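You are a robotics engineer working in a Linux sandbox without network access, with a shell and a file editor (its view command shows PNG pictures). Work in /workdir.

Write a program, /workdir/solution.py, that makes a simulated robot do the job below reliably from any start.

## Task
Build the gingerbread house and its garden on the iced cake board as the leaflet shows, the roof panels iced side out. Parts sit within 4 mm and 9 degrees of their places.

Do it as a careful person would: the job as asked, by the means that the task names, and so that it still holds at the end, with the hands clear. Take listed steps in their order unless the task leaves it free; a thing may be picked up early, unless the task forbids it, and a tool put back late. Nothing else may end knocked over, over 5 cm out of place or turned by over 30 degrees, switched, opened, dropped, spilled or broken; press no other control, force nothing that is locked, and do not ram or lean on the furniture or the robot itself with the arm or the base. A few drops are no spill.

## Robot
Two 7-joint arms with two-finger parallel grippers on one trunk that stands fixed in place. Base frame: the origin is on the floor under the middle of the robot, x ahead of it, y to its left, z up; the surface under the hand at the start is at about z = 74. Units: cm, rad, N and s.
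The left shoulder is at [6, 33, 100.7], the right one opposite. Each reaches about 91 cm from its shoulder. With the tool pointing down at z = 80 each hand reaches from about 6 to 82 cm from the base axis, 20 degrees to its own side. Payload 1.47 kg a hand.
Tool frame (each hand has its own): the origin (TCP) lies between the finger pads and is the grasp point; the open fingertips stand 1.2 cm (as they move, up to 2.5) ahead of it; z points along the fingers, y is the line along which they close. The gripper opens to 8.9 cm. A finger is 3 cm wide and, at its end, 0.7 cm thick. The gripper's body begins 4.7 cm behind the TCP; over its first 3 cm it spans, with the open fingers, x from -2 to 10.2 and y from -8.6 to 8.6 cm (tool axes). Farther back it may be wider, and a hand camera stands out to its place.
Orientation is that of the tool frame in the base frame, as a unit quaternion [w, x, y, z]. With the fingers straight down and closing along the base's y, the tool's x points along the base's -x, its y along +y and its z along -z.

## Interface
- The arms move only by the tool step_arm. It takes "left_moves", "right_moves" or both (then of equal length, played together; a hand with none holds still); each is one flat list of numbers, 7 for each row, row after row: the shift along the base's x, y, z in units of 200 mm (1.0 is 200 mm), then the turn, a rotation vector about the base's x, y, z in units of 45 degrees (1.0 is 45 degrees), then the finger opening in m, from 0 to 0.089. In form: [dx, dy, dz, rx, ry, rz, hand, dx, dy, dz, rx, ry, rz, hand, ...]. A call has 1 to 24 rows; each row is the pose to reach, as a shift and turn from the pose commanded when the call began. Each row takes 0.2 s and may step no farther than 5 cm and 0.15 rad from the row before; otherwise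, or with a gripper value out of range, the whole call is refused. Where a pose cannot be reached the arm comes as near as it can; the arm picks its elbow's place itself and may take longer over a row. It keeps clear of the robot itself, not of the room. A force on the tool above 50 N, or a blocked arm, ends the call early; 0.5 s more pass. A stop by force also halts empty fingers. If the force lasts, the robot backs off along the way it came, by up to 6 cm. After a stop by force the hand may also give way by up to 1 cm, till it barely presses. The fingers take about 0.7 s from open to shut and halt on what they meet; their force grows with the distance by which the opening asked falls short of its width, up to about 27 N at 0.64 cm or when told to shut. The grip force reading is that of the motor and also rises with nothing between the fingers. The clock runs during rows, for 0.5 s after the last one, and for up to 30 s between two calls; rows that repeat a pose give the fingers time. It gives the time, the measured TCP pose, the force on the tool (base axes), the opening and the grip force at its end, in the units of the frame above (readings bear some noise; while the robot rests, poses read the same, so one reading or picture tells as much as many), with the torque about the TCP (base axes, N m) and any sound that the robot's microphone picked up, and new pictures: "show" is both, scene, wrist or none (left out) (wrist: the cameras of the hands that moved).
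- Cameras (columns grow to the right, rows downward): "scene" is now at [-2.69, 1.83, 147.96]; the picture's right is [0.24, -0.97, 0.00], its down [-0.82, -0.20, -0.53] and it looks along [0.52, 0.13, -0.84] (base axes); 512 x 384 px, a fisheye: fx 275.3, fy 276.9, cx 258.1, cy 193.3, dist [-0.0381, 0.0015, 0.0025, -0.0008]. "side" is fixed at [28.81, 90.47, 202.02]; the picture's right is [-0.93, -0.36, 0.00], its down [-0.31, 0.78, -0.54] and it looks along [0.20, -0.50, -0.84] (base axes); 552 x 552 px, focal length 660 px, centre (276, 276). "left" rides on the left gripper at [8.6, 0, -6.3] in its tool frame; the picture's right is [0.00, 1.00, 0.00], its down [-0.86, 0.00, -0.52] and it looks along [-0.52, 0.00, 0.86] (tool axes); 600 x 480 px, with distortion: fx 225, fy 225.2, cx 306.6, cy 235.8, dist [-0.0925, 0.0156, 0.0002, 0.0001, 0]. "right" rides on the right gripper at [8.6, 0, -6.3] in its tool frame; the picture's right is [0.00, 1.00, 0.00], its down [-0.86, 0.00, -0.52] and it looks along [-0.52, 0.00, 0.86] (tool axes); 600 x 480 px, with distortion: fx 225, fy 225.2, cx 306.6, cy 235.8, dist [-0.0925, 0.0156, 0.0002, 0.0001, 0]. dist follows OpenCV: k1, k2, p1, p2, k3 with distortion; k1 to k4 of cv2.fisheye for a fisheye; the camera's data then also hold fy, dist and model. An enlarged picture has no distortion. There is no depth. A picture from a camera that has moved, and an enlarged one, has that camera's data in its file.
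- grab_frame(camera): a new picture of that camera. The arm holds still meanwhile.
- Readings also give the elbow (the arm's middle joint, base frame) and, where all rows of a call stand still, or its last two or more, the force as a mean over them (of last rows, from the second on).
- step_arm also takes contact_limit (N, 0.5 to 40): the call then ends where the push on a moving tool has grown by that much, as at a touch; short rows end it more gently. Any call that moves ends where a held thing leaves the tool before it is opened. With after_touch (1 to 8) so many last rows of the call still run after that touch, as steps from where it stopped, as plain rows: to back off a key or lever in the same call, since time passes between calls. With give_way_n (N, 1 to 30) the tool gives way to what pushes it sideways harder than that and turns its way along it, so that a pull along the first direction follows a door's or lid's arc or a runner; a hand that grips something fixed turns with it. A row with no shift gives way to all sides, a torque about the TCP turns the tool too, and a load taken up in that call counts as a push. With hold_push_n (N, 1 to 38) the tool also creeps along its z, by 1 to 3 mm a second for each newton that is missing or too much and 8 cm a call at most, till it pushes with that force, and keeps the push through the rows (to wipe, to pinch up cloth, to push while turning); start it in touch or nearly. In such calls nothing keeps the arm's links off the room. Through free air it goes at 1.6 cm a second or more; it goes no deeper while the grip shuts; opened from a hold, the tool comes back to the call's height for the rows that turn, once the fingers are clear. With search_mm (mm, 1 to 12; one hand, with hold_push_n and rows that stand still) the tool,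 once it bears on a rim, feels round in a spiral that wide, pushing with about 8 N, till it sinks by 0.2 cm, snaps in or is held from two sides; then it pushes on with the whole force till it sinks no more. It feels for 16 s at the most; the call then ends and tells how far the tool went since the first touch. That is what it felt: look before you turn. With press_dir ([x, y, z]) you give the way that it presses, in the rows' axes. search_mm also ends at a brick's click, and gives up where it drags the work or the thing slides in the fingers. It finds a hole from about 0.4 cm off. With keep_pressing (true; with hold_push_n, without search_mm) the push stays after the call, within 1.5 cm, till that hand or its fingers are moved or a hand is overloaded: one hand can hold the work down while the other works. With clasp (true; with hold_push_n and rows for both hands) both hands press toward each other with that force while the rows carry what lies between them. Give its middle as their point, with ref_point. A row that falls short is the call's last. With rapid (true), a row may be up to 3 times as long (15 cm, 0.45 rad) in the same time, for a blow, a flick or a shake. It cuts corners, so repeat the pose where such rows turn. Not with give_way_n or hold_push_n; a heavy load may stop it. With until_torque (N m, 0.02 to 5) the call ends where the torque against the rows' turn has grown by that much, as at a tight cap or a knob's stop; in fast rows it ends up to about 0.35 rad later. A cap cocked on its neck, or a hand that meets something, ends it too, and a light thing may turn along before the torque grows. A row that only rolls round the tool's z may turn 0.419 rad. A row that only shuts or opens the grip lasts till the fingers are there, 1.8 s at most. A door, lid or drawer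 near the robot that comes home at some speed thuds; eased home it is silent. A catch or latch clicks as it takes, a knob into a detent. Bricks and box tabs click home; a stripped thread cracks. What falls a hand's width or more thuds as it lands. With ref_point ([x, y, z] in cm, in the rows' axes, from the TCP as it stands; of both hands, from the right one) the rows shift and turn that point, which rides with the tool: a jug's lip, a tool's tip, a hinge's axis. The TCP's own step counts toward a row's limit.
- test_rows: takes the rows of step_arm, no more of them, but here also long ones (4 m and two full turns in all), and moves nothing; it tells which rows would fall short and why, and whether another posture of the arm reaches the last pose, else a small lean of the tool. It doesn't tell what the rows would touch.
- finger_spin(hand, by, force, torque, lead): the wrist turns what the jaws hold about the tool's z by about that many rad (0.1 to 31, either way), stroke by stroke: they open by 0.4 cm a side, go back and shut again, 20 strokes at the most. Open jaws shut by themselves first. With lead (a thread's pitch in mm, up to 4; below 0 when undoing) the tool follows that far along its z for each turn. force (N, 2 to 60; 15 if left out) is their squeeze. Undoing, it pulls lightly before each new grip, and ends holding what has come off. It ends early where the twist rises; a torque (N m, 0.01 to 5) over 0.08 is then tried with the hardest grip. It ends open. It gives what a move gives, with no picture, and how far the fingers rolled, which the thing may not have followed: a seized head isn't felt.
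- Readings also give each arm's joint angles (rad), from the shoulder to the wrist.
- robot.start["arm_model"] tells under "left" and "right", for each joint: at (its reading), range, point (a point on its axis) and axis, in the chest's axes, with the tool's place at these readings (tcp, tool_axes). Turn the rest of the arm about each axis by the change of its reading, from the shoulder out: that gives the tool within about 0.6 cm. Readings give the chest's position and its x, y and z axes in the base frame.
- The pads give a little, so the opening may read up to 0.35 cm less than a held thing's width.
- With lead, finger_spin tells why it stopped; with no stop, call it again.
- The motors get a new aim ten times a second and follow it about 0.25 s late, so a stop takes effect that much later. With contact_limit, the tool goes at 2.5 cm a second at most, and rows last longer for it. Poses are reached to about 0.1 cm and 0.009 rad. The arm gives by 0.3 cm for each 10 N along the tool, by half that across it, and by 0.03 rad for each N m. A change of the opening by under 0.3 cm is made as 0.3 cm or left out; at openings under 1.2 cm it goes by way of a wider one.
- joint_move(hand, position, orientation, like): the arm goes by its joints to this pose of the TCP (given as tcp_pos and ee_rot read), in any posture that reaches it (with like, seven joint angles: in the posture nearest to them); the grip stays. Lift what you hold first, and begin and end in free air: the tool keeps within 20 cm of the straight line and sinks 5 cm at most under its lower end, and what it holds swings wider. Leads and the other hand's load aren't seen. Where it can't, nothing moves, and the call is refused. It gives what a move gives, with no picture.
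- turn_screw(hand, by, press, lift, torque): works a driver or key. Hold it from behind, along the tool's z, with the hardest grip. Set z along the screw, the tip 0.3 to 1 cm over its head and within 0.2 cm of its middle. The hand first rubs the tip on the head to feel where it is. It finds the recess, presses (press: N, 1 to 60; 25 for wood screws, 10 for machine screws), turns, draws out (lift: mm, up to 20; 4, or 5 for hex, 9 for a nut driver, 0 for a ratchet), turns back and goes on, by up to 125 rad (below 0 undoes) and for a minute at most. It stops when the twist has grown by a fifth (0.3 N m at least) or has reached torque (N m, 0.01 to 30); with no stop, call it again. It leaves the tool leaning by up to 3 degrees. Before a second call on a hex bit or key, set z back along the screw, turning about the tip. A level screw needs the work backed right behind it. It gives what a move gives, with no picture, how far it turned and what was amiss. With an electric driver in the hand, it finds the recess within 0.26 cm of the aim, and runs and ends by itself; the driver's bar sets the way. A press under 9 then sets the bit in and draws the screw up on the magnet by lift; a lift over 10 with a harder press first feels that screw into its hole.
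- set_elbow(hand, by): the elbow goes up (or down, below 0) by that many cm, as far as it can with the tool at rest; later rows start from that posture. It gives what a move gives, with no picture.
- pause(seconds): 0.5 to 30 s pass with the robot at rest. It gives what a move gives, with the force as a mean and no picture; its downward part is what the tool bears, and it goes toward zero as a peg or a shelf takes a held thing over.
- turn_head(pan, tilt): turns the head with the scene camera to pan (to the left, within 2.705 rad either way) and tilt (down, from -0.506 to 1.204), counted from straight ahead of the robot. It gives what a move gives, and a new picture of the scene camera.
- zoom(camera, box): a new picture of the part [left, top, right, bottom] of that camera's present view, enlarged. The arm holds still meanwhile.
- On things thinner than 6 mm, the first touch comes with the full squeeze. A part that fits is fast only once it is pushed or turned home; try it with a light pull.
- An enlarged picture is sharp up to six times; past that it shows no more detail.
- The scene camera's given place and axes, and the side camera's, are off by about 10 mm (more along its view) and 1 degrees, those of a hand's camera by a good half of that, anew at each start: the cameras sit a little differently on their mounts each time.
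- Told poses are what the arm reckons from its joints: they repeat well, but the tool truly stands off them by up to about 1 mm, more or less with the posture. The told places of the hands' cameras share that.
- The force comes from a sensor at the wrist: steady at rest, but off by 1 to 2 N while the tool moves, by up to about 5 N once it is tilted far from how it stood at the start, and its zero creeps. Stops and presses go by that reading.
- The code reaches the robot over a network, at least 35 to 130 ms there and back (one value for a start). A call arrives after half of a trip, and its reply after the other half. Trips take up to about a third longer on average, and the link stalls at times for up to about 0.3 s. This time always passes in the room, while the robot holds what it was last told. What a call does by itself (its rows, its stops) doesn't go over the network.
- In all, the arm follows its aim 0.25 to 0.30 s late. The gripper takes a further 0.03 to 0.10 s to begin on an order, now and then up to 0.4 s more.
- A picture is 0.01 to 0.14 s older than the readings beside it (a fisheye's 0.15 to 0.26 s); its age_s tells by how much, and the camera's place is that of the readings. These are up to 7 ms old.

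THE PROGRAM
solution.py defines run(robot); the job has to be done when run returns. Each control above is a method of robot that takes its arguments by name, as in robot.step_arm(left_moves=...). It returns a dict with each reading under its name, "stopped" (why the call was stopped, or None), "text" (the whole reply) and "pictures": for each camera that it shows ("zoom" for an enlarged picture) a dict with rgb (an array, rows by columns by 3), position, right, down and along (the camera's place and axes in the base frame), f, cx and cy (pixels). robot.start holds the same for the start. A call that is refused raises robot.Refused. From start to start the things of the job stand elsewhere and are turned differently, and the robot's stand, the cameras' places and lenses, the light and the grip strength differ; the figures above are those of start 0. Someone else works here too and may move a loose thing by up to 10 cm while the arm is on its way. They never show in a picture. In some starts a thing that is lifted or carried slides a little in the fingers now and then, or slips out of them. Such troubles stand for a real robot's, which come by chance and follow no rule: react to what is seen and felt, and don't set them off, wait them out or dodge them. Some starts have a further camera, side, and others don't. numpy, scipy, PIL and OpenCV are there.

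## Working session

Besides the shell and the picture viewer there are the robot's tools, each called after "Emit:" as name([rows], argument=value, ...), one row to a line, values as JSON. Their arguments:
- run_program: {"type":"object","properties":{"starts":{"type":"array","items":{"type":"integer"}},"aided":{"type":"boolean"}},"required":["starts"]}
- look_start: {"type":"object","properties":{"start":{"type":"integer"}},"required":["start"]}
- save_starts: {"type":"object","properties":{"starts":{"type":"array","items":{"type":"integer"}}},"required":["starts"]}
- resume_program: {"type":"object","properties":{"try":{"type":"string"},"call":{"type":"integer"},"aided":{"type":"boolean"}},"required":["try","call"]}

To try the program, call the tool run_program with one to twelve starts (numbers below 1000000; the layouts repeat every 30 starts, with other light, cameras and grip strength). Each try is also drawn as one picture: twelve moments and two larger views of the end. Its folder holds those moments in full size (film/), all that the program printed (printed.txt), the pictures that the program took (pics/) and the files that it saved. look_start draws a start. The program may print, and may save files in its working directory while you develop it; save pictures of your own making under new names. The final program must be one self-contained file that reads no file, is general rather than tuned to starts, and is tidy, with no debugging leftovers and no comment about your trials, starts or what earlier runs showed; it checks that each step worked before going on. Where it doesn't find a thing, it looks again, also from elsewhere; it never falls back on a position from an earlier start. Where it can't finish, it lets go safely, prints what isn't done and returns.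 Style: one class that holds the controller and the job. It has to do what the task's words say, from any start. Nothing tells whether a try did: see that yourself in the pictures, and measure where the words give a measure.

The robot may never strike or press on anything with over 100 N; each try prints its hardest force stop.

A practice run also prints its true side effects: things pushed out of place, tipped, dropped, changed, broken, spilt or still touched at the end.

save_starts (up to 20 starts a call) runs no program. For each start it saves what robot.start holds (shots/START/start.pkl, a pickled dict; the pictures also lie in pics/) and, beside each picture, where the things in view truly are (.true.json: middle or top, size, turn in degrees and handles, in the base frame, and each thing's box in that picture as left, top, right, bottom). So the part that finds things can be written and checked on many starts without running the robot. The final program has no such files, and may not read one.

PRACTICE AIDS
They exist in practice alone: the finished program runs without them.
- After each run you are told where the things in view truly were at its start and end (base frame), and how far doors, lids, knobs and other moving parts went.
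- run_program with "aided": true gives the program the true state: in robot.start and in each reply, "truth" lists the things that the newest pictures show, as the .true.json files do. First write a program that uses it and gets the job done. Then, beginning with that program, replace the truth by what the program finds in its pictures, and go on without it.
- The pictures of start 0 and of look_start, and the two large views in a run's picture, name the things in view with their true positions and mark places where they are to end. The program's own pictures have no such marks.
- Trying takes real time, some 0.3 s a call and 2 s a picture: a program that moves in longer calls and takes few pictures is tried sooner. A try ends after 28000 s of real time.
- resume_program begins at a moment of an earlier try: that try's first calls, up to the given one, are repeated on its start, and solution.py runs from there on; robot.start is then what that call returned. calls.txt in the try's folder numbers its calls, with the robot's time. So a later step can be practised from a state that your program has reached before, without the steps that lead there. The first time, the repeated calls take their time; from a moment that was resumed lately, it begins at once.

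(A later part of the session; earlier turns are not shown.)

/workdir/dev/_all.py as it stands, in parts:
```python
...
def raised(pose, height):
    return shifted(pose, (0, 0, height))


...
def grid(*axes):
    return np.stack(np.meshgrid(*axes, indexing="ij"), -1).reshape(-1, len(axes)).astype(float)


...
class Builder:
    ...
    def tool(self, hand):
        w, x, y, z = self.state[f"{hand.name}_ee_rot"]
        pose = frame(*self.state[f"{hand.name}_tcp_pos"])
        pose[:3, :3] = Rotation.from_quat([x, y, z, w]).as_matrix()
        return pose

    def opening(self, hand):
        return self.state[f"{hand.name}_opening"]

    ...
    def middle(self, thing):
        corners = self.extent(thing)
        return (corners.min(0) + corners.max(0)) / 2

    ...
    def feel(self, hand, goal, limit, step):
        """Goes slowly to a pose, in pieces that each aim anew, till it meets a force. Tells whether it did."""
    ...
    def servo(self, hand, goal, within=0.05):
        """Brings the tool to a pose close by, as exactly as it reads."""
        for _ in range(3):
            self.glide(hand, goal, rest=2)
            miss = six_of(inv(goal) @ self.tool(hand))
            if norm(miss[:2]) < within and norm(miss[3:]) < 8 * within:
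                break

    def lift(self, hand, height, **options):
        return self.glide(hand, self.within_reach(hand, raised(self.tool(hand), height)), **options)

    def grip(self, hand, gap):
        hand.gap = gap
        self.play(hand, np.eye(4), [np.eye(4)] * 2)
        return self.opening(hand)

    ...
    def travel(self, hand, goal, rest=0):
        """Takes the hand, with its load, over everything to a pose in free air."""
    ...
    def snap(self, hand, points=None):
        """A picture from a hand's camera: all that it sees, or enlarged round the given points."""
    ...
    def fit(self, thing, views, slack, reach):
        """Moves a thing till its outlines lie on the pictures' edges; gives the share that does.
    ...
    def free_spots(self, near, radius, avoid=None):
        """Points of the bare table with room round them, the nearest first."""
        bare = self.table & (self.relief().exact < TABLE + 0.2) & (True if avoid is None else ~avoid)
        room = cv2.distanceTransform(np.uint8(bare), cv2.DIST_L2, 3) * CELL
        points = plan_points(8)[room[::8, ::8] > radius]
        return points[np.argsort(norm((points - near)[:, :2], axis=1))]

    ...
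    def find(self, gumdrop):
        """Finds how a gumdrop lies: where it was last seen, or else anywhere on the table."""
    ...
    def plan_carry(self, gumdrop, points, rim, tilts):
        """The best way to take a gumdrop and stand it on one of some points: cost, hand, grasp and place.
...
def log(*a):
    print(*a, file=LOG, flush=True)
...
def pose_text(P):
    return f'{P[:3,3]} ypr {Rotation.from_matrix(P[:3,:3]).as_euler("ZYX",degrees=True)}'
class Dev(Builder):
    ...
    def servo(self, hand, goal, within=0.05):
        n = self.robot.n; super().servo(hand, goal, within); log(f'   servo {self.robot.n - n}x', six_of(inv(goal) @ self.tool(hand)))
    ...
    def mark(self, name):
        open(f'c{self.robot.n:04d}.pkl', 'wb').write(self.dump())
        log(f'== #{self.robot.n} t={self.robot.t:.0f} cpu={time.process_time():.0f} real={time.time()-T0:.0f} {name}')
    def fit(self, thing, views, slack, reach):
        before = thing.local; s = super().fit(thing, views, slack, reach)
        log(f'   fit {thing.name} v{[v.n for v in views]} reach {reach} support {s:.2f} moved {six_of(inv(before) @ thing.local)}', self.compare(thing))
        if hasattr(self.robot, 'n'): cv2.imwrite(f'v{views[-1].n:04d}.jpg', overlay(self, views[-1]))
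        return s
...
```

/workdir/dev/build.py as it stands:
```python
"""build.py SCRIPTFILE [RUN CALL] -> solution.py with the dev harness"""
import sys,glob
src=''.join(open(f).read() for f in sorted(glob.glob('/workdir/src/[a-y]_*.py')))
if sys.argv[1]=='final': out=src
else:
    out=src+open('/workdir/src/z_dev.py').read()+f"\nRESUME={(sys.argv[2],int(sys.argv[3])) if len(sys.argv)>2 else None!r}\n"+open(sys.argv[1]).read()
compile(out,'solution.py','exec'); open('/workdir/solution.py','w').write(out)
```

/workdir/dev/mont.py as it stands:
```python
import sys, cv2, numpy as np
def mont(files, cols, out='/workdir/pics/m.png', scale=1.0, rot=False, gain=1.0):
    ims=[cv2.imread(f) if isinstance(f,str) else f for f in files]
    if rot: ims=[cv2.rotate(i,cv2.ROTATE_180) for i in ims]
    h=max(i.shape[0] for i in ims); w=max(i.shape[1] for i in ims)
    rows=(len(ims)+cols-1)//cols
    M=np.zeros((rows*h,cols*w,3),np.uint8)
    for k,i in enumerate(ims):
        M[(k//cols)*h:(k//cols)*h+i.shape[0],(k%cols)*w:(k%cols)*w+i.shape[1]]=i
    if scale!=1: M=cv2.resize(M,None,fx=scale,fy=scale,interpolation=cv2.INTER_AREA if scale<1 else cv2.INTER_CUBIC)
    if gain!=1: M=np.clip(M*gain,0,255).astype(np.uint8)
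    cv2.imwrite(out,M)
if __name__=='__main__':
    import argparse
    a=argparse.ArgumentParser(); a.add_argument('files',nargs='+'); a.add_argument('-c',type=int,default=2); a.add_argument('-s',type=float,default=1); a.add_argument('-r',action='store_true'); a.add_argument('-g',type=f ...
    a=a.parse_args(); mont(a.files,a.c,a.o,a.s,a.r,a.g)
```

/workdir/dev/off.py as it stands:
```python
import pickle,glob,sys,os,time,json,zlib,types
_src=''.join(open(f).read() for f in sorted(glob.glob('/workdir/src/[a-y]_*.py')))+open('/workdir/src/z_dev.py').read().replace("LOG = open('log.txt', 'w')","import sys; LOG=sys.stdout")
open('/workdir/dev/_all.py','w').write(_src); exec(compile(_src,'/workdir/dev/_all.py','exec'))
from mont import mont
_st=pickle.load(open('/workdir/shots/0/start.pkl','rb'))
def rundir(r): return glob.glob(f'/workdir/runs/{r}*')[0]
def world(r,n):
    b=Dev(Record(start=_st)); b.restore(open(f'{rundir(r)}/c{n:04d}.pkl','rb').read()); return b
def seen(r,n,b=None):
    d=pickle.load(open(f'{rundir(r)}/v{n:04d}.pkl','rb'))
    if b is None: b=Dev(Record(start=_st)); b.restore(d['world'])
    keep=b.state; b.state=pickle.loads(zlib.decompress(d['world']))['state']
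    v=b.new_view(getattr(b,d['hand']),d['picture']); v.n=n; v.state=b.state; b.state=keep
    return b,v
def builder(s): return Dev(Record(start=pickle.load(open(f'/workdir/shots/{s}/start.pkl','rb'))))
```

View /workdir/pics/m.png

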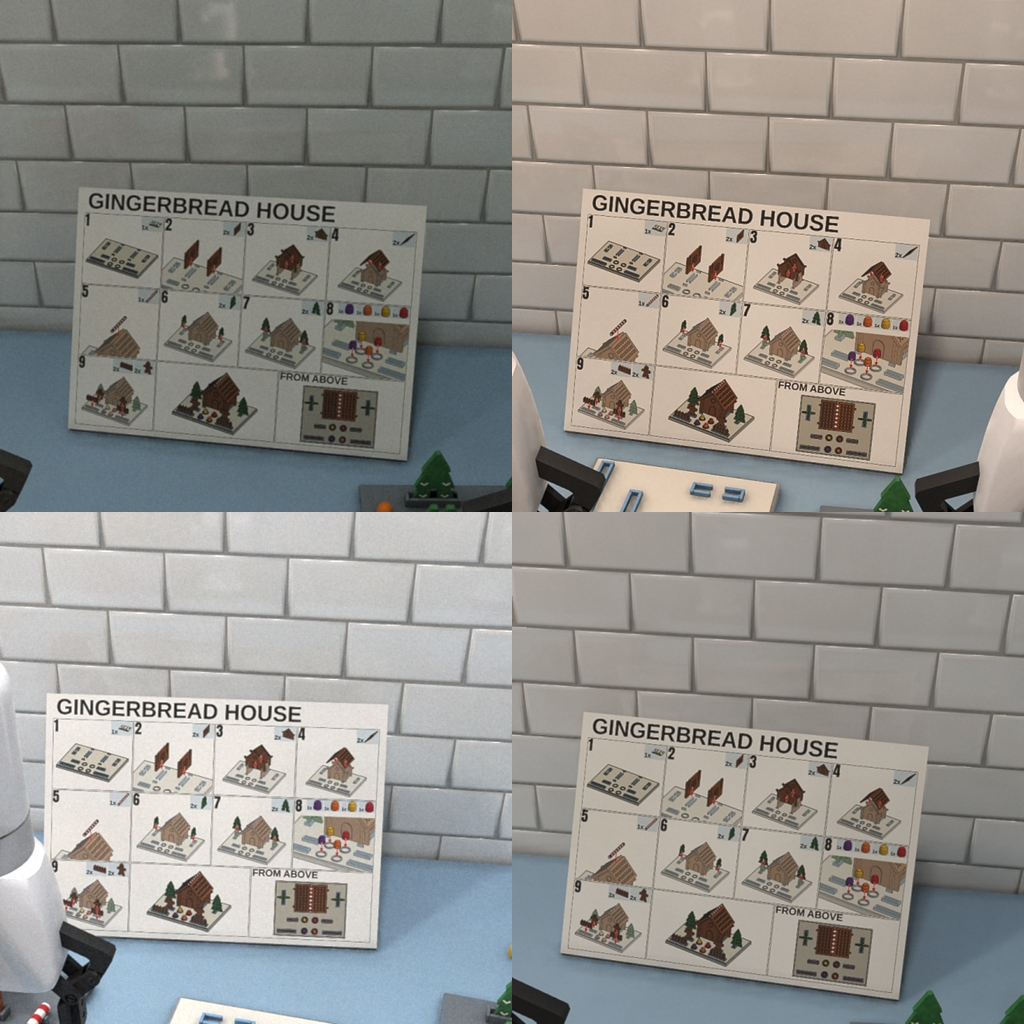

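```bash
cd /workdir; python - <<'E'
import cv2,sys; sys.path.insert(0,'dev')
from mont import mont
m=cv2.imread('pics/m.png')
cs=[(340,375),(845,385),(315,862),(840,905)]
mont([cv2.resize(m[y-85:y+80,x-70:x+80],None,fx=3,fy=3,interpolation=cv2.INTER_CUBIC) for x,y in cs],4,out='/workdir/pics/m2.png',gain=1.3)
E
```

```text
(no output)
```

View /workdir/pics/m2.png

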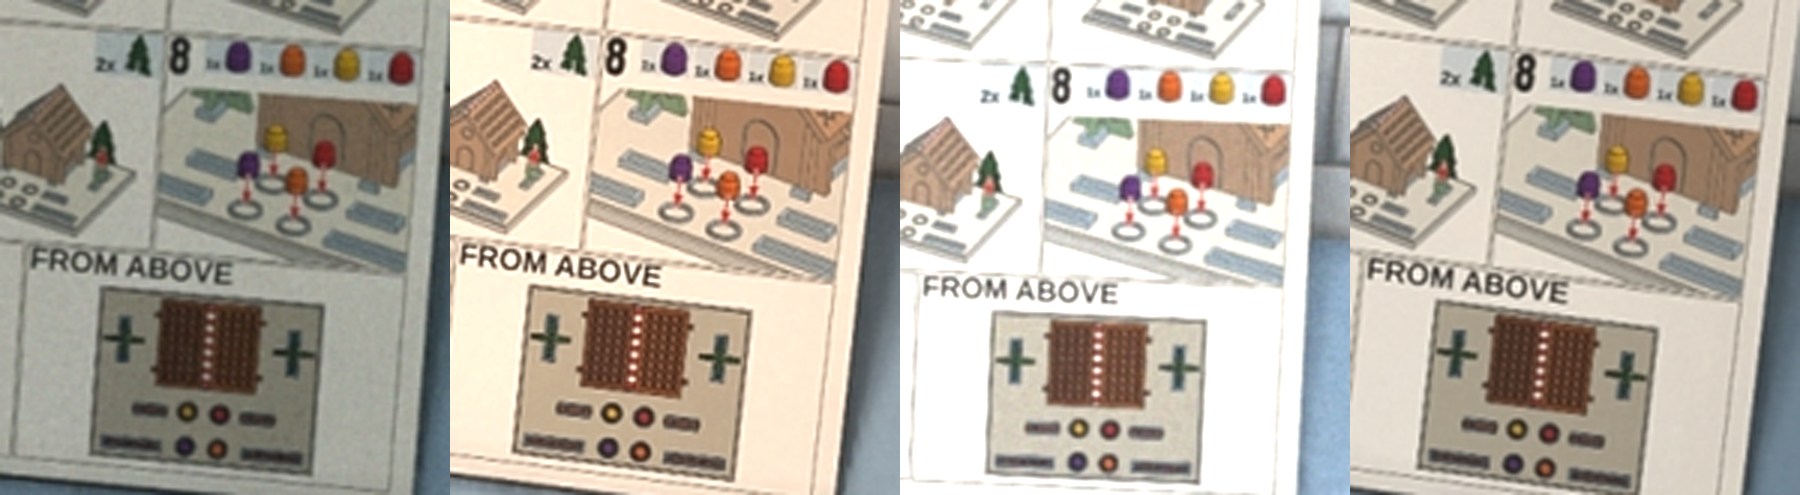

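```bash
cd /workdir; grep -E "^==|TROUBLE|gripped|plant|ferry" runs/020_start0/log.txt | cut -c1-200 | head -30; ls runs/020_start0/c*.pkl; cat runs/020_start0/printed.txt | tail -5; grep -E "^==|TROUBLE" runs/020_start33/log.txt | cut -c1-200 | head -20
```

```text
== #51 t=164 cpu=50 real=225 surveyed
   ferry 0.11771682728246151 right [-0.15 -0.15  2.74] ypr [  45.   -6. -180.] [ 38. -17.  74.] ypr [60. -0.  0.]
TROUBLE the yellow gumdrop did not come between the fingers
== #62 t=196 cpu=56 real=257 trouble
   ferry 0.11771678132654449 right [-0.15 -0.15  2.74] ypr [ 45.  -6. 180.] [ 38. -17.  74.] ypr [60.  0.  0.]
TROUBLE the yellow gumdrop did not come between the fingers
== #72 t=220 cpu=64 real=288 trouble
   ferry 0.11771677766922539 right [-0.15 -0.15  2.74] ypr [ 45.  -6. 180.] [ 38. -17.  74.] ypr [60.  0.  0.]
TROUBLE the yellow gumdrop did not come between the fingers
== #82 t=244 cpu=72 real=318 trouble
   ferry 0.11771678571102784 right [-0.15 -0.15  2.74] ypr [ 45.  -6. 180.] [ 38. -17.  74.] ypr [60.  0.  0.]
TROUBLE the yellow gumdrop did not come between the fingers
== #92 t=268 cpu=80 real=351 trouble
   ferry 0.1177167777883722 right [-0.15 -0.15  2.74] ypr [ 45.  -6. 180.] [ 38. -17.  74.] ypr [60.  0.  0.]
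TROUBLE the yellow gumdrop did not come between the fingers
== #102 t=291 cpu=87 real=383 trouble
   ferry 0.114532231483472 right [-0.55  0.    2.6 ] ypr [  0.  -0. 180.] [ 38. -17.  74.] ypr [60.  0.  0.]
   gripped 1.43 27.0
TROUBLE the yellow gumdrop has slipped out of the fingers
== #113 t=321 cpu=95 real=424 trouble
    self.ferry(gumdrop, swept > 0)
  File "solution.py", line 1487, in ferry
== #113 t=321 cpu=95 real=424 end
runs/020_start0/c0051.pkl
runs/020_start0/c0062.pkl
runs/020_start0/c0072.pkl
runs/020_start0/c0082.pkl
runs/020_start0/c0092.pkl
runs/020_start0/c0102.pkl
runs/020_start0/c0113.pkl
    ~~~~~~~~~~^^^^^^^^^^^^^^^^^^^^^^^^^^^^^^^^
  File "solution.py", line 1277, in carry
    raise Trouble(f"the {part.name} has slipped out of the fingers")
<run_path>.Trouble: the yellow gumdrop has slipped out of the fingers

== #47 t=156 cpu=47 real=209 surveyed
== #134 t=372 cpu=66 real=465 arranged
TROUBLE the wall did not go into its place
== #156 t=424 cpu=69 real=533 trouble
== #168 t=446 cpu=71 real=566 put wall
== #189 t=496 cpu=75 real=625 put wall
== #212 t=551 cpu=78 real=700 put gable
TROUBLE the left hand was stopped on its way
== #220 t=570 cpu=79 real=722 trouble
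TROUBLE the gable has slipped out of the fingers
== #222 t=578 cpu=80 real=731 trouble
TROUBLE no way to take and place the gable
== #222 t=578 cpu=80 real=731 trouble
TROUBLE no way to take and place the gable
== #222 t=578 cpu=80 real=731 trouble
TROUBLE no way to take and place the gable
== #222 t=578 cpu=81 real=731 trouble
TROUBLE no way to take and place the gable
== #222 t=578 cpu=81 real=732 trouble
== #222 t=578 cpu=81 real=732 end
```

```bash
cd /workdir; cat > dev/s4.py <<'E'
def script(b):
    for g,asks in zip(b.gumdrops,((1.85,1.8,1.75),(1.72,),(1.66,),(1.58,))):
        b.find(g)
        plan=b.plan_carry(g,b.free_spots(np.array([45.,0,74]),5)[:60:4],0.1,(0,))
        hand=plan.hand; hand.gap=3.0
        log(g.name,pose_text(b.pose(g)),pose_text(plan.grasp))
        b.travel(hand,raised(b.pose(g)@plan.grasp,7),rest=2)
        v=b.snap(hand,b.middle(g)+3*grid((-1,1),(-1,1),(0,))); b.fit(g,[v],(0.5,0.5,0,0,0,0),0.5)
        pose=b.pose(g)@plan.grasp
        b.servo(hand,raised(pose,3)); b.feel(hand,pose,4,0.35)
        for a in asks:
            b.grip(hand,a+0.35); log('  open',b.opening(hand),b.state[hand.name+'_grasp_force'])
            b.grip(hand,a); log('  ask',a,b.opening(hand),b.state[hand.name+'_grasp_force'],b.state[hand.name+'_contact_force'])
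            b.state=b.robot.pause(seconds=1); log('  then',b.opening(hand),b.state[hand.name+'_grasp_force'],b.state[hand.name+'_contact_force'])
            b.lift(hand,1.5,stride=0.8,rest=2); log('  lifted',b.opening(hand),b.state[hand.name+'_grasp_force'])
            v=b.snap(hand,b.middle(g)+3*grid((-1,1),(-1,1),(0,))); cv2.imwrite(f'g{a}.png',v.rgb[::-1,::-1,::-1])
            b.feel(hand,pose,3,0.2)
        b.grip(hand,3); b.lift(hand,6)
        b.mark('tested')
E
python dev/build.py dev/s4.py 020_start0 51
```

```text
(no output)
```

Emit:
resume_program(try="020_start0", call=51, aided=true)

```text
start 0: the program ran to its end; ended at 216 s after 29 calls; force stops 0; side effects: none; picture: runs/022_start0/film.png
truly, at the start (base frame, cm): iced cake board middle [51.1, 14.6, 75.0], turned 170.0 degrees; gingerbread wall middle [47.6, 59.6, 78.2], turned -115.0 degrees; gingerbread gable middle [61.2, 46.2, 80.9], turned -115.0 degrees; gingerbread roof panel middle [50.3, 51.3, 79.2], turned -115.0 degrees; tree foot middle [73.1, -9.6, 77.5], turned -86.0 degrees; tree top middle [78.6, -9.3, 78.8], turned -86.0 degrees; gingerbread man middle [67.6, -10.0, 78.1], turned -86.0 degrees; gingerbread fence middle [62.1, -9.8, 76.6], turned -86.0 degrees; gingerbread wall middle [42.2, 48.1, 78.2], turned -115.0 degrees; gingerbread gable middle [66.1, 43.8, 80.9], turned -115.0 degrees; gingerbread roof panel middle [55.6, 48.8, 79.2], turned -115.0 degrees; tree foot middle [73.7, -19.6, 77.5], turned -86.0 degrees; tree top middle [79.2, -19.3, 78.8], turned -86.0 degrees; gingerbread man middle [68.2, -20.0, 78.1], turned -86.0 degrees; gingerbread fence middle [62.8, -20.8, 76.6], turned -86.0 degrees; candy stick middle [53.6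, 38.2, 76.3], turned -25.0 degrees
truly, at the end (base frame, cm): iced cake board middle [51.1, 14.6, 75.0], turned 170.0 degrees; gingerbread wall middle [47.6, 59.6, 78.2], turned -115.0 degrees; gingerbread gable middle [61.2, 46.2, 80.9], turned -115.0 degrees; gingerbread roof panel middle [50.3, 51.3, 79.2], turned -115.0 degrees; tree foot middle [73.1, -9.6, 77.5], turned -86.0 degrees; tree top middle [78.6, -9.3, 78.8], turned -86.0 degrees; gingerbread man middle [67.6, -10.0, 78.1], turned -86.0 degrees; gingerbread fence middle [62.1, -9.8, 76.6], turned -86.0 degrees; gingerbread wall middle [42.2, 48.1, 78.2], turned -115.0 degrees; gingerbread gable middle [66.1, 43.8, 80.9], turned -115.0 degrees; gingerbread roof panel middle [55.6, 48.8, 79.2], turned -115.0 degrees; tree foot middle [73.7, -19.6, 77.5], turned -86.0 degrees; tree top middle [79.2, -19.3, 78.8], turned -86.0 degrees; gingerbread man middle [68.2, -20.0, 78.1], turned -86.0 degrees; gingerbread fence middle [62.8, -20.8, 76.6], turned -86.0 degrees; candy stick middle [53.6, 38.2, 76.3], turned -25.0 degrees
Traceback (most recent call last):
  File "solution.py", line 1615, in run
    script(b)
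    ~~~~~~^^^
  File "solution.py", line 1626, in script
    hand=plan.hand; hand.gap=3.0
         ^^^^^^^^^
AttributeError: 'types.SimpleNamespace' object has no attribute 'hand'
```

```bash
cd /workdir; cut -c1-170 runs/022_start0/log.txt | grep -v servo | head -50; python dev/mont.py runs/022_start0/g1.{85,8,75}.png -c 3 -s 0.7
```

```text
   fit yellow gumdrop v[53] reach 0.45 support 1.00 moved [ 0.06  0.11 -0.   -0.   -0.   -0.  ] 
yellow gumdrop [ 73.42 -35.66  74.  ] ypr [-0. -0. -0.] [-0.15 -0.15  2.74] ypr [  45.   -6. -180.]
   fit yellow gumdrop v[56] reach 0.5 support 1.00 moved [-0.02 -0.05 -0.   -0.   -0.    0.  ] 
  open 2.21 0.0
  ask 1.85 1.87 0.0 [-0.3, 0.1, -0.4]
  then 1.87 0.1 [-0.2, 0.1, -0.3]
  lifted 1.87 0.0
  open 2.18 0.1
  ask 1.8 1.77 0.0 [-0.5, 0.2, -0.1]
  then 1.77 0.0 [-0.4, 0.1, -0.1]
  lifted 1.77 0.2
  open 2.07 0.1
  ask 1.75 1.77 0.1 [-0.3, 0.3, -0.3]
  then 1.77 0.1 [-0.1, 0.2, -0.2]
  lifted 1.77 0.0
== #78 t=210 cpu=5 real=210 tested
   fit red gumdrop v[80] reach 0.45 support 0.66 moved [ 0.13 -0.02  0.   -0.    0.   -0.  ] 
   fit red gumdrop v[80] reach 0.45 support 1.00 moved [ 0.    0.2   0.12 16.45  0.    0.  ] 
Traceback (most recent call last):
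  File "solution.py", line 1615, in run
    script(b)
    ~~~~~~^^^
  File "solution.py", line 1626, in script
    hand=plan.hand; hand.gap=3.0
         ^^^^^^^^^
AttributeError: 'types.SimpleNamespace' object has no attribute 'hand'

== #80 t=216 cpu=7 real=219 end
```

View /workdir/pics/m.png

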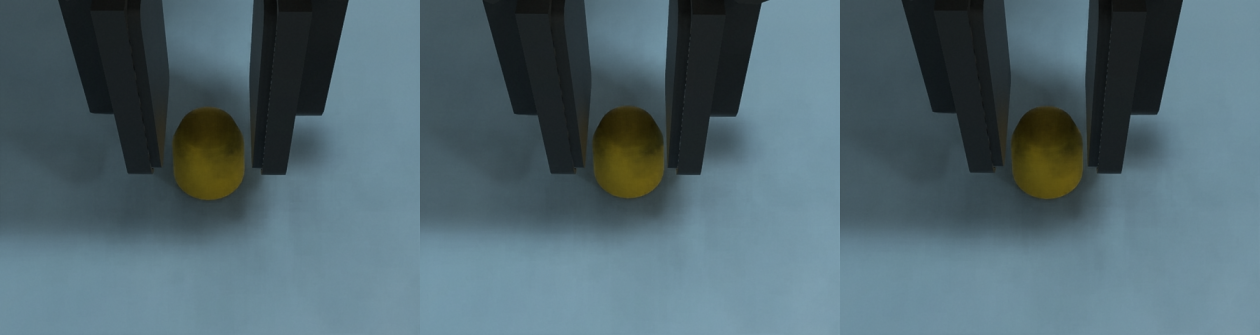

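```bash
cd /workdir; sed -i 's/for g,asks in zip(.*/for g,asks in zip(b.gumdrops,((1.72,1.69,1.66,1.63,1.60,1.57,1.54),)):/' dev/s4.py; python dev/build.py dev/s4.py 020_start0 51
```

```text
(no output)
```

Emit:
resume_program(try="020_start0", call=51, aided=true)

```text
start 0: the program ran to its end; ended at 245 s after 51 calls; force stops 0; side effects: none; picture: runs/023_start0/film.png
truly, at the start (base frame, cm): iced cake board middle [51.1, 14.6, 75.0], turned 170.0 degrees; gingerbread wall middle [47.6, 59.6, 78.2], turned -115.0 degrees; gingerbread gable middle [61.2, 46.2, 80.9], turned -115.0 degrees; gingerbread roof panel middle [50.3, 51.3, 79.2], turned -115.0 degrees; tree foot middle [73.1, -9.6, 77.5], turned -86.0 degrees; tree top middle [78.6, -9.3, 78.8], turned -86.0 degrees; gingerbread man middle [67.6, -10.0, 78.1], turned -86.0 degrees; gingerbread fence middle [62.1, -9.8, 76.6], turned -86.0 degrees; gingerbread wall middle [42.2, 48.1, 78.2], turned -115.0 degrees; gingerbread gable middle [66.1, 43.8, 80.9], turned -115.0 degrees; gingerbread roof panel middle [55.6, 48.8, 79.2], turned -115.0 degrees; tree foot middle [73.7, -19.6, 77.5], turned -86.0 degrees; tree top middle [79.2, -19.3, 78.8], turned -86.0 degrees; gingerbread man middle [68.2, -20.0, 78.1], turned -86.0 degrees; gingerbread fence middle [62.8, -20.8, 76.6], turned -86.0 degrees; candy stick middle [53.6, 38.2, 76.3], turned -25.0 degrees
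truly, at the end (base frame, cm): iced cake board middle [51.1, 14.6, 75.0], turned 170.0 degrees; gingerbread wall middle [47.6, 59.6, 78.2], turned -115.0 degrees; gingerbread gable middle [61.2, 46.2, 80.9], turned -115.0 degrees; gingerbread roof panel middle [50.3, 51.3, 79.2], turned -115.0 degrees; tree foot middle [73.1, -9.6, 77.5], turned -86.0 degrees; tree top middle [78.6, -9.3, 78.8], turned -86.0 degrees; gingerbread man middle [67.6, -10.0, 78.1], turned -86.0 degrees; gingerbread fence middle [62.1, -9.8, 76.6], turned -86.0 degrees; gingerbread wall middle [42.2, 48.1, 78.2], turned -115.0 degrees; gingerbread gable middle [66.1, 43.8, 80.9], turned -115.0 degrees; gingerbread roof panel middle [55.6, 48.8, 79.2], turned -115.0 degrees; tree foot middle [73.7, -19.6, 77.5], turned -86.0 degrees; tree top middle [79.2, -19.3, 78.8], turned -86.0 degrees; gingerbread man middle [68.2, -20.0, 78.1], turned -86.0 degrees; gingerbread fence middle [62.8, -20.8, 76.6], turned -86.0 degrees; candy stick middle [53.6, 38.2, 76.3], turned -25.0 degrees
```

```bash
cd /workdir; cut -c1-170 runs/023_start0/log.txt | grep -v servo | head -50; python dev/mont.py $(ls -r runs/023_start0/g1*.png) -c 4 -s 0.5
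```

```text
   fit yellow gumdrop v[53] reach 0.45 support 1.00 moved [ 0.06  0.11 -0.    0.   -0.   -0.  ] 
yellow gumdrop [ 73.45 -35.66  74.  ] ypr [-0. -0.  0.] [-0.15 -0.15  2.74] ypr [  45.   -6. -180.]
   fit yellow gumdrop v[56] reach 0.5 support 1.00 moved [-0.05 -0.06 -0.   -0.   -0.    0.  ] 
  open 2.07 0.5
  ask 1.72 1.73 0.8 [-0.3, 0.2, -0.1]
  then 1.77 0.5 [-0.3, 0.3, -0.2]
  lifted 1.73 1.4
  open 2.04 0.0
  ask 1.69 1.73 0.2 [-0.1, 0.3, -0.1]
  then 1.73 1.0 [-0.1, 0.3, -0.2]
  lifted 1.73 0.3
  open 2.04 0.1
  ask 1.66 1.73 1.6 [-0.1, 0.3, -0.5]
  then 1.73 1.1 [-0.2, 0.3, -0.4]
  lifted 1.73 1.3
  open 2.01 0.0
  ask 1.63 1.73 2.0 [-0.2, 0.0, -0.3]
  then 1.73 2.0 [-0.2, -0.1, -0.4]
  lifted 1.73 2.6
  open 2.01 0.0
  ask 1.6 1.73 2.5 [-0.1, 0.1, -0.4]
  then 1.73 2.8 [-0.1, 0.1, -0.3]
  lifted 1.73 1.9
   #88 stopped: stopped in row 9 (right hand): the force on the tool changed by as much as was asked; the 
  open 1.97 0.1
  ask 1.57 1.67 3.3 [-0.3, 0.1, -0.5]
  then 1.67 3.6 [-0.3, 0.0, -0.3]
  lifted 1.67 3.0
   #94 stopped: stopped in row 9 (right hand): the force on the tool changed by as much as was asked; the 
  open 1.87 0.1
  ask 1.54 1.67 6.2 [0.0, -0.1, -0.3]
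  then 1.67 5.3 [-0.1, 0.0, -0.4]
  lifted 1.67 5.8
== #102 t=244 cpu=6 real=120 tested
== #102 t=244 cpu=7 real=120 end
```

View /workdir/pics/m.png

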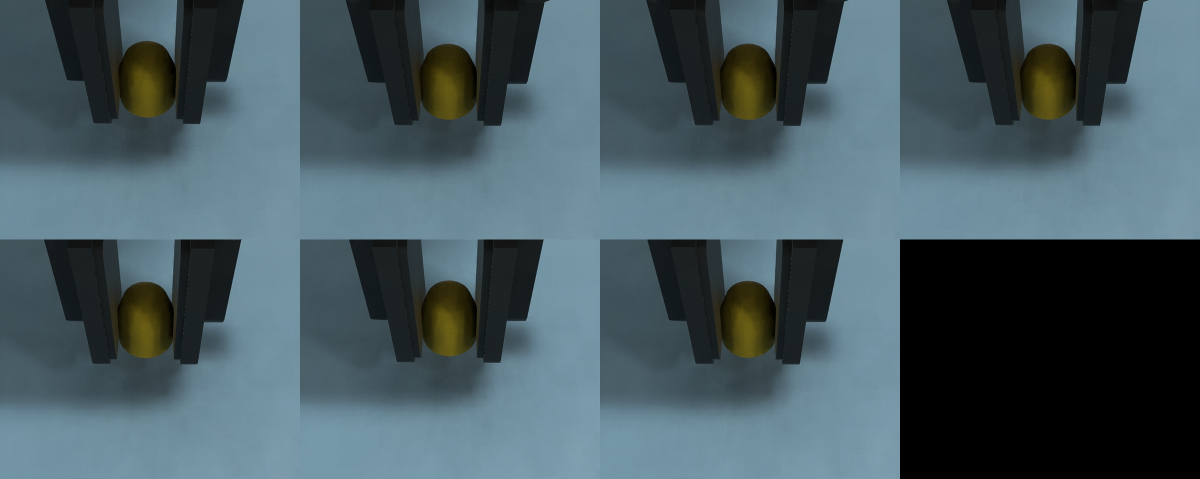

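```bash
cd /workdir; sed -n '/== #212/,/== #222/p' runs/020_start33/log.txt | cut -c1-260; sed -n '212,223p' runs/020_start33/calls.txt | cut -c1-200; ls runs/020_start33/film | head -20
```

```text
== #212 t=551 cpu=78 real=700 put gable
   fit house rack v[214] reach 0.6 support 0.75 moved [ 0.01 -0.04 -0.11  0.11  0.01  0.01] 
   coverage 0.9488721804511279 true-belief [0.07 0.07 0.  ] yaw -0.4 tilt 0
   servo 1x [-0.04  0.   -0.01  0.16 -0.03 -0.26]
   gripped 0.64 27.8
   #220 stopped: stopped in row 11 (left hand): the held thing left the tool; the commanded pose is now the
   #220 text: heard: thud
TROUBLE the left hand was stopped on its way
== #220 t=570 cpu=79 real=722 trouble
   hover 0.0 true-belief [  0.18  -7.21 -10.01] yaw -0.5 tilt 0
TROUBLE the gable has slipped out of the fingers
== #222 t=578 cpu=80 real=731 trouble
212 551.2 s zoom
213 557.1 s step_arm
214 557.2 s zoom
215 559.4 s step_arm
216 562.8 s step_arm
217 564.0 s step_arm
218 565.3 s step_arm
219 566.9 s step_arm
220 570.0 s step_arm
221 575.9 s step_arm
222 578.1 s step_arm
00_0s.png
01_22s.png
02_84s.png
03_106s.png
04_139s.png
05_178s.png
06_225s.png
07_267s.png
08_343s.png
09_403s.png
10_504s.png
11_578s.png
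```

View /workdir/runs/020_start33/film.png

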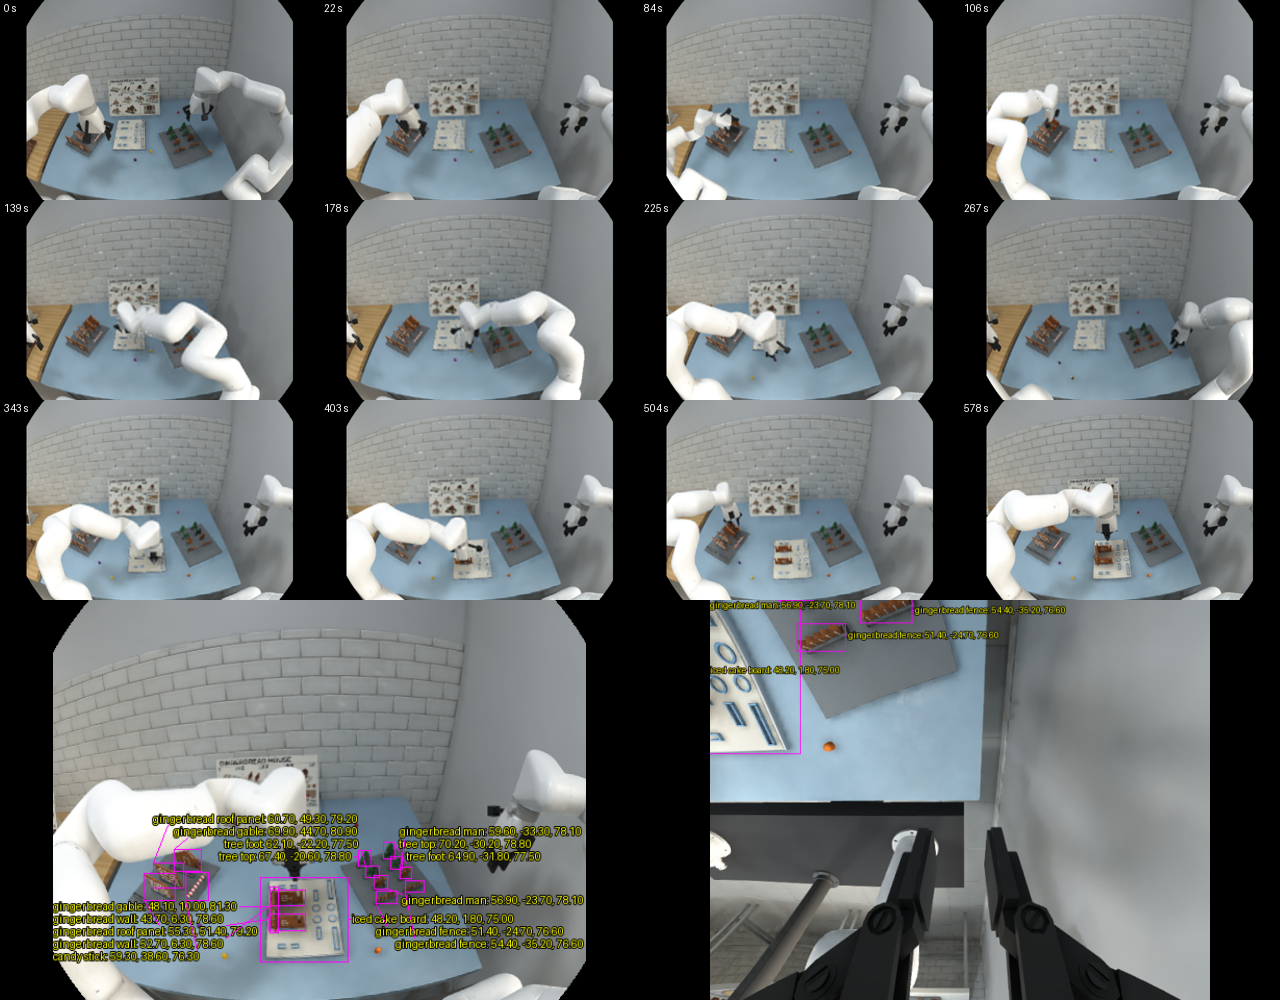

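```bash
cd /workdir/dev; python - <<'E'
from off import *
b=world('020_start33',220)
g=b.parts[3]
print(pose_text(b.tool(b.left)), b.opening(b.left)); print(pose_text(g.rack.local@g.home), pose_text(b.pose(g)))
E
cd ..; for f in runs/01[3-9]_*/log.txt runs/020*/log.txt; do echo $f $(grep -c gripped $f) $(grep "hover" $f | sed -E 's/.*true-belief \[([^]]*)\].*/\1/' | awk '{ if ($3<-0.3) printf "%s:%s ", NR, $3}'); done
```

```text
[ 69.59  44.7  103.64] ypr [ 68.24  -0.16 179.62] 0.0
[71.56 45.09 75.  ] ypr [-111.61    0.      0.  ] [69.65 44.66 93.05] ypr [-111.76    0.16    0.38]
runs/013_start0/log.txt 0
runs/013_start6/log.txt 0
runs/014_start6/log.txt 0
runs/015_start6/log.txt 0
runs/016_start0/log.txt 0
runs/016_start4/log.txt 0
runs/016_start6/log.txt 0
runs/017_start4/log.txt 0
runs/018_start30/log.txt 0 1:-0.42 5:-1.59
runs/018_start31/log.txt 0
runs/018_start32/log.txt 0 3:-0.52 11:-0.54
runs/018_start33/log.txt 0
runs/019_start32/log.txt 0
runs/020_start0/log.txt 1 1:
runs/020_start31/log.txt 1 1:
runs/020_start33/log.txt 8 1: 2: 3: 4:-1.16 5:-1.16 9:-10.01
runs/020_start8/log.txt 13 1: 13:
```

```bash
cd /workdir; grep -l "does not slide" runs/020*/log.txt; for f in $(grep -l "does not slide" runs/020*/log.txt); do grep -B28 -A6 "does not slide" $f | cut -c1-210; done
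```

```text
runs/020_start8/log.txt
   fit board v[87] reach 2.0 support 0.12 moved [ 0.4   0.67  0.24 -0.4   0.76 -3.41] true-belief [ 6.5  10.5  -0.12] yaw 88.4 tilt 0
   fit board v[87] reach 2.0 support 0.11 moved [ 0.94 -1.06 -1.15  1.01  0.02 -3.14] true-belief [-19.97   3.6    1.03] yaw 0.1 tilt 0
   fit board v[89] reach 0.6 support 0.21 moved [ 0.   -0.38 -0.35 -0.25  0.02 -0.09] true-belief [ 1.    1.41 -0.04] yaw -0.3 tilt 0
   fit board v[89] reach 2.0 support 0.97 moved [ 1.16  0.78 -0.37 -0.34 -0.01 -0.13] true-belief [-0.16  0.25 -0.02] yaw -0.2 tilt 0
   fit board v[91] reach 0.6 support 0.97 moved [-0.02  0.07 -0.03 -0.16 -0.02  0.08] true-belief [-0.14  0.18 -0.01] yaw -0.3 tilt 0
   #96 stopped: stopped in row 5 (right hand): the held thing left the tool; the commanded pose is now the
   fit board v[99] reach 0.6 support 0.16 moved [-0.23 -0.37 -0.26 -0.21  0.06  0.04] true-belief [ 1.08  1.43 -0.01] yaw 0.6 tilt 0
   fit board v[99] reach 2.0 support 0.96 moved [ 0.95  0.79 -0.28 -0.24 -0.08  0.08] true-belief [-0.09  0.27  0.01] yaw 0.6 tilt 0
   fit board v[101] reach 0.6 support 0.95 moved [ 0.    0.03 -0.02 -0.16 -0.01 -0.01] true-belief [-0.1   0.24 -0.02] yaw 0.6 tilt 0
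   #106 stopped: stopped in row 5 (right hand): the held thing left the tool; the commanded pose is now the
   fit board v[109] reach 0.6 support 0.16 moved [-0.11 -0.21 -0.28 -0.17  0.1   0.22] true-belief [ 1.09  1.44 -0.03] yaw 0.6 tilt 0
   fit board v[109] reach 2.0 support 0.13 moved [-0.53  0.34  0.05 -0.46 -1.24 -4.51] true-belief [ 1.44  1.   -0.38] yaw 5.4 tilt 0
   fit board v[109] reach 2.0 support 0.12 moved [ 0.41  2.23  1.13  0.11 -0.05  1.72] true-belief [-5.55  5.48 -1.18] yaw 0.3 tilt 0
   fit board v[109] reach 2.0 support 0.04 moved [-0.24  1.77 -0.04 -0.28  0.07 -8.59] true-belief [8.05 8.67 0.05] yaw 10.6 tilt 0
   fit board v[111] reach 0.6 support 0.21 moved [-0.07 -0.28 -0.24 -0.19  0.    0.21] true-belief [ 1.05  1.51 -0.06] yaw 0.6 tilt 0
   fit board v[111] reach 2.0 support 0.16 moved [-0.46  0.39 -0.07  0.07 -0.22 -4.  ] true-belief [ 1.37  0.95 -0.24] yaw 4.8 tilt 0
   fit board v[111] reach 2.0 support 0.43 moved [-0.22 -1.39 -0.01  0.02  0.04 -2.63] true-belief [ 0.11  8.64 -0.03] yaw 0.6 tilt 0
   fit board v[111] reach 2.0 support 0.97 moved [ 0.24  0.45 -0.01 -0.09 -0.1  -2.64] true-belief [-0.11  0.35 -0.03] yaw 0.6 tilt 0
   fit board v[113] reach 0.6 support 0.94 moved [-0.02  0.09 -0.04 -0.17 -0.02  0.13] true-belief [-0.09  0.26  0.  ] yaw 0.5 tilt 0
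   #118 stopped: stopped in row 5 (right hand): the held thing left the tool; the commanded pose is now the
   fit board v[121] reach 0.6 support 0.15 moved [ 0.06 -0.2  -0.36 -0.18  0.1   0.14] true-belief [1.12 1.38 0.02] yaw 0.6 tilt 0
   fit board v[121] reach 2.0 support 0.12 moved [-0.35  0.34 -0.04 -0.88 -1.35 -4.65] true-belief [ 1.48  0.95 -0.32] yaw 5.4 tilt 0
   fit board v[121] reach 2.0 support 0.15 moved [ 0.61  1.5   0.09 -1.86  0.71  1.66] true-belief [-6.48  6.39 -0.01] yaw 0.4 tilt 0
   fit board v[121] reach 2.0 support 0.14 moved [-0.1   0.01 -0.89 -0.33 -0.7  -0.04] true-belief [ 1.46 11.08  0.9 ] yaw -90.0 tilt 0
   fit board v[123] reach 0.6 support 0.22 moved [ 0.11 -0.26 -0.29 -0.21  0.07  0.08] true-belief [ 1.08  1.44 -0.05] yaw 0.7 tilt 0
   fit board v[123] reach 2.0 support 0.17 moved [-0.29  0.42 -0.08 -0.03  0.06 -4.18] true-belief [ 1.41  0.87 -0.27] yaw 4.9 tilt 0
   fit board v[123] reach 2.0 support 0.97 moved [-0.08  0.2  -0.   -0.12 -0.1   1.28] true-belief [-0.08  0.28 -0.03] yaw 0.7 tilt 0
   fit board v[123] reach 2.0 support 0.43 moved [ 0.08 -1.15 -0.01  0.06  0.02 -2.69] true-belief [ 0.08  8.72 -0.03] yaw 0.7 tilt 0
TROUBLE the board does not slide
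== #123 t=352 cpu=101 real=469 trouble
   layout [('board', array([-10.5,  -6. ,   0. ])), ('house rack', array([-7.5,  0. ,  0. ]))]
   fit board v[125] reach 0.6 support 0.95 moved [-0.02  0.05 -0.03 -0.18 -0.02  0.11] true-belief [-0.06  0.22 -0.01] yaw 0.6 tilt 0
   fit board v[132] reach 0.6 support 0.96 moved [ 0.   -0.03 -0.05 -0.18 -0.05  0.02] true-belief [-0.06  0.25  0.01] yaw 0.6 tilt 0
   fit board v[134] reach 0.6 support 0.94 moved [-0.01  0.02 -0.04 -0.15 -0.04  0.01] true-belief [-0.05  0.23  0.  ] yaw 0.6 tilt 0
   fit board v[142] reach 0.6 support 0.95 moved [ 0.   -0.05 -0.05 -0.19  0.13  0.16] true-belief [-0.04  0.19 -0.02] yaw 0.3 tilt 0
```

```bash
cd /workdir; sed -n '/== #.*surveyed/,/v\[89\]/p' runs/020_start8/log.txt | cut -c1-210 | tail -20; grep -c "held thing left" runs/01[89]*/log.txt runs/020*/log.txt; python dev/mont.py runs/020_start8/v0091.jpg runs/020_start8/v0099.jpg -c 2
```

```text
== #47 t=165 cpu=54 real=223 surveyed
   layout [('garden rack', array([-6., -6.,  0.])), ('board', array([-12. ,  -7.5,   0. ])), ('house rack', array([-7.5,  0. ,  0. ]))]
   fit orange gumdrop v[49] reach 0.45 support 0.77 moved [ 0.    0.13  0.   -0.    0.    0.  ] 
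   fit orange gumdrop v[49] reach 0.45 support 0.39 moved [ 0.   -0.09 -0.05  8.39  0.    0.  ] 
   fit orange gumdrop v[49] reach 0.45 support 0.79 moved [  0.    -0.34   0.18 -31.05   0.    -0.  ] 
   fit orange gumdrop v[49] reach 0.45 support 0.93 moved [0.   0.11 0.11 8.58 0.   0.  ] 
   ferry 5.0234608918169705 right [-2.06 -0.02  1.58] ypr [  0.45 -80.97 180.  ] [28.3  18.83 74.45] ypr [149.48  30.    -0.26]
   fit orange gumdrop v[52] reach 0.5 support 1.00 moved [ 0.   -0.    0.05  0.15  0.    0.  ] 
   servo 3x [ 0.04  0.04  0.05  0.07 -0.22  0.22]
   gripped 1.68 28.1
   hover 1.68 
   fit garden rack v[69] reach 0.6 support 0.60 moved [-0.07  0.05 -0.1   0.16  0.29 -0.01] 
   fit garden rack v[77] reach 0.6 support 0.63 moved [-0.    0.03 -0.15 -0.08  0.02 -0.01] 
   fit board v[79] reach 0.6 support 0.95 moved [ 0.05  0.02 -0.02 -0.1  -0.01 -0.01] true-belief [-0.11  0.19 -0.02] yaw -0.3 tilt 0
   #84 stopped: stopped in row 5 (right hand): the held thing left the tool; the commanded pose is now the
   fit board v[87] reach 0.6 support 0.13 moved [-0.   -0.43 -0.04 -0.02 -0.09 -0.83] true-belief [ 0.99  1.48 -0.35] yaw 0.5 tilt 0
   fit board v[87] reach 2.0 support 0.11 moved [-0.51  0.38 -0.73 -0.35  0.32 -3.98] true-belief [1.46 0.74 0.35] yaw 3.6 tilt 0
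   fit board v[87] reach 2.0 support 0.12 moved [ 0.4   0.67  0.24 -0.4   0.76 -3.41] true-belief [ 6.5  10.5  -0.12] yaw 88.4 tilt 0
   fit board v[87] reach 2.0 support 0.11 moved [ 0.94 -1.06 -1.15  1.01  0.02 -3.14] true-belief [-19.97   3.6    1.03] yaw 0.1 tilt 0
   fit board v[89] reach 0.6 support 0.21 moved [ 0.   -0.38 -0.35 -0.25  0.02 -0.09] true-belief [ 1.    1.41 -0.04] yaw -0.3 tilt 0
runs/018_start30/log.txt:0
runs/018_start31/log.txt:0
runs/018_start32/log.txt:0
runs/018_start33/log.txt:0
runs/019_start32/log.txt:0
runs/020_start0/log.txt:0
runs/020_start31/log.txt:0
runs/020_start33/log.txt:1
runs/020_start8/log.txt:4
```

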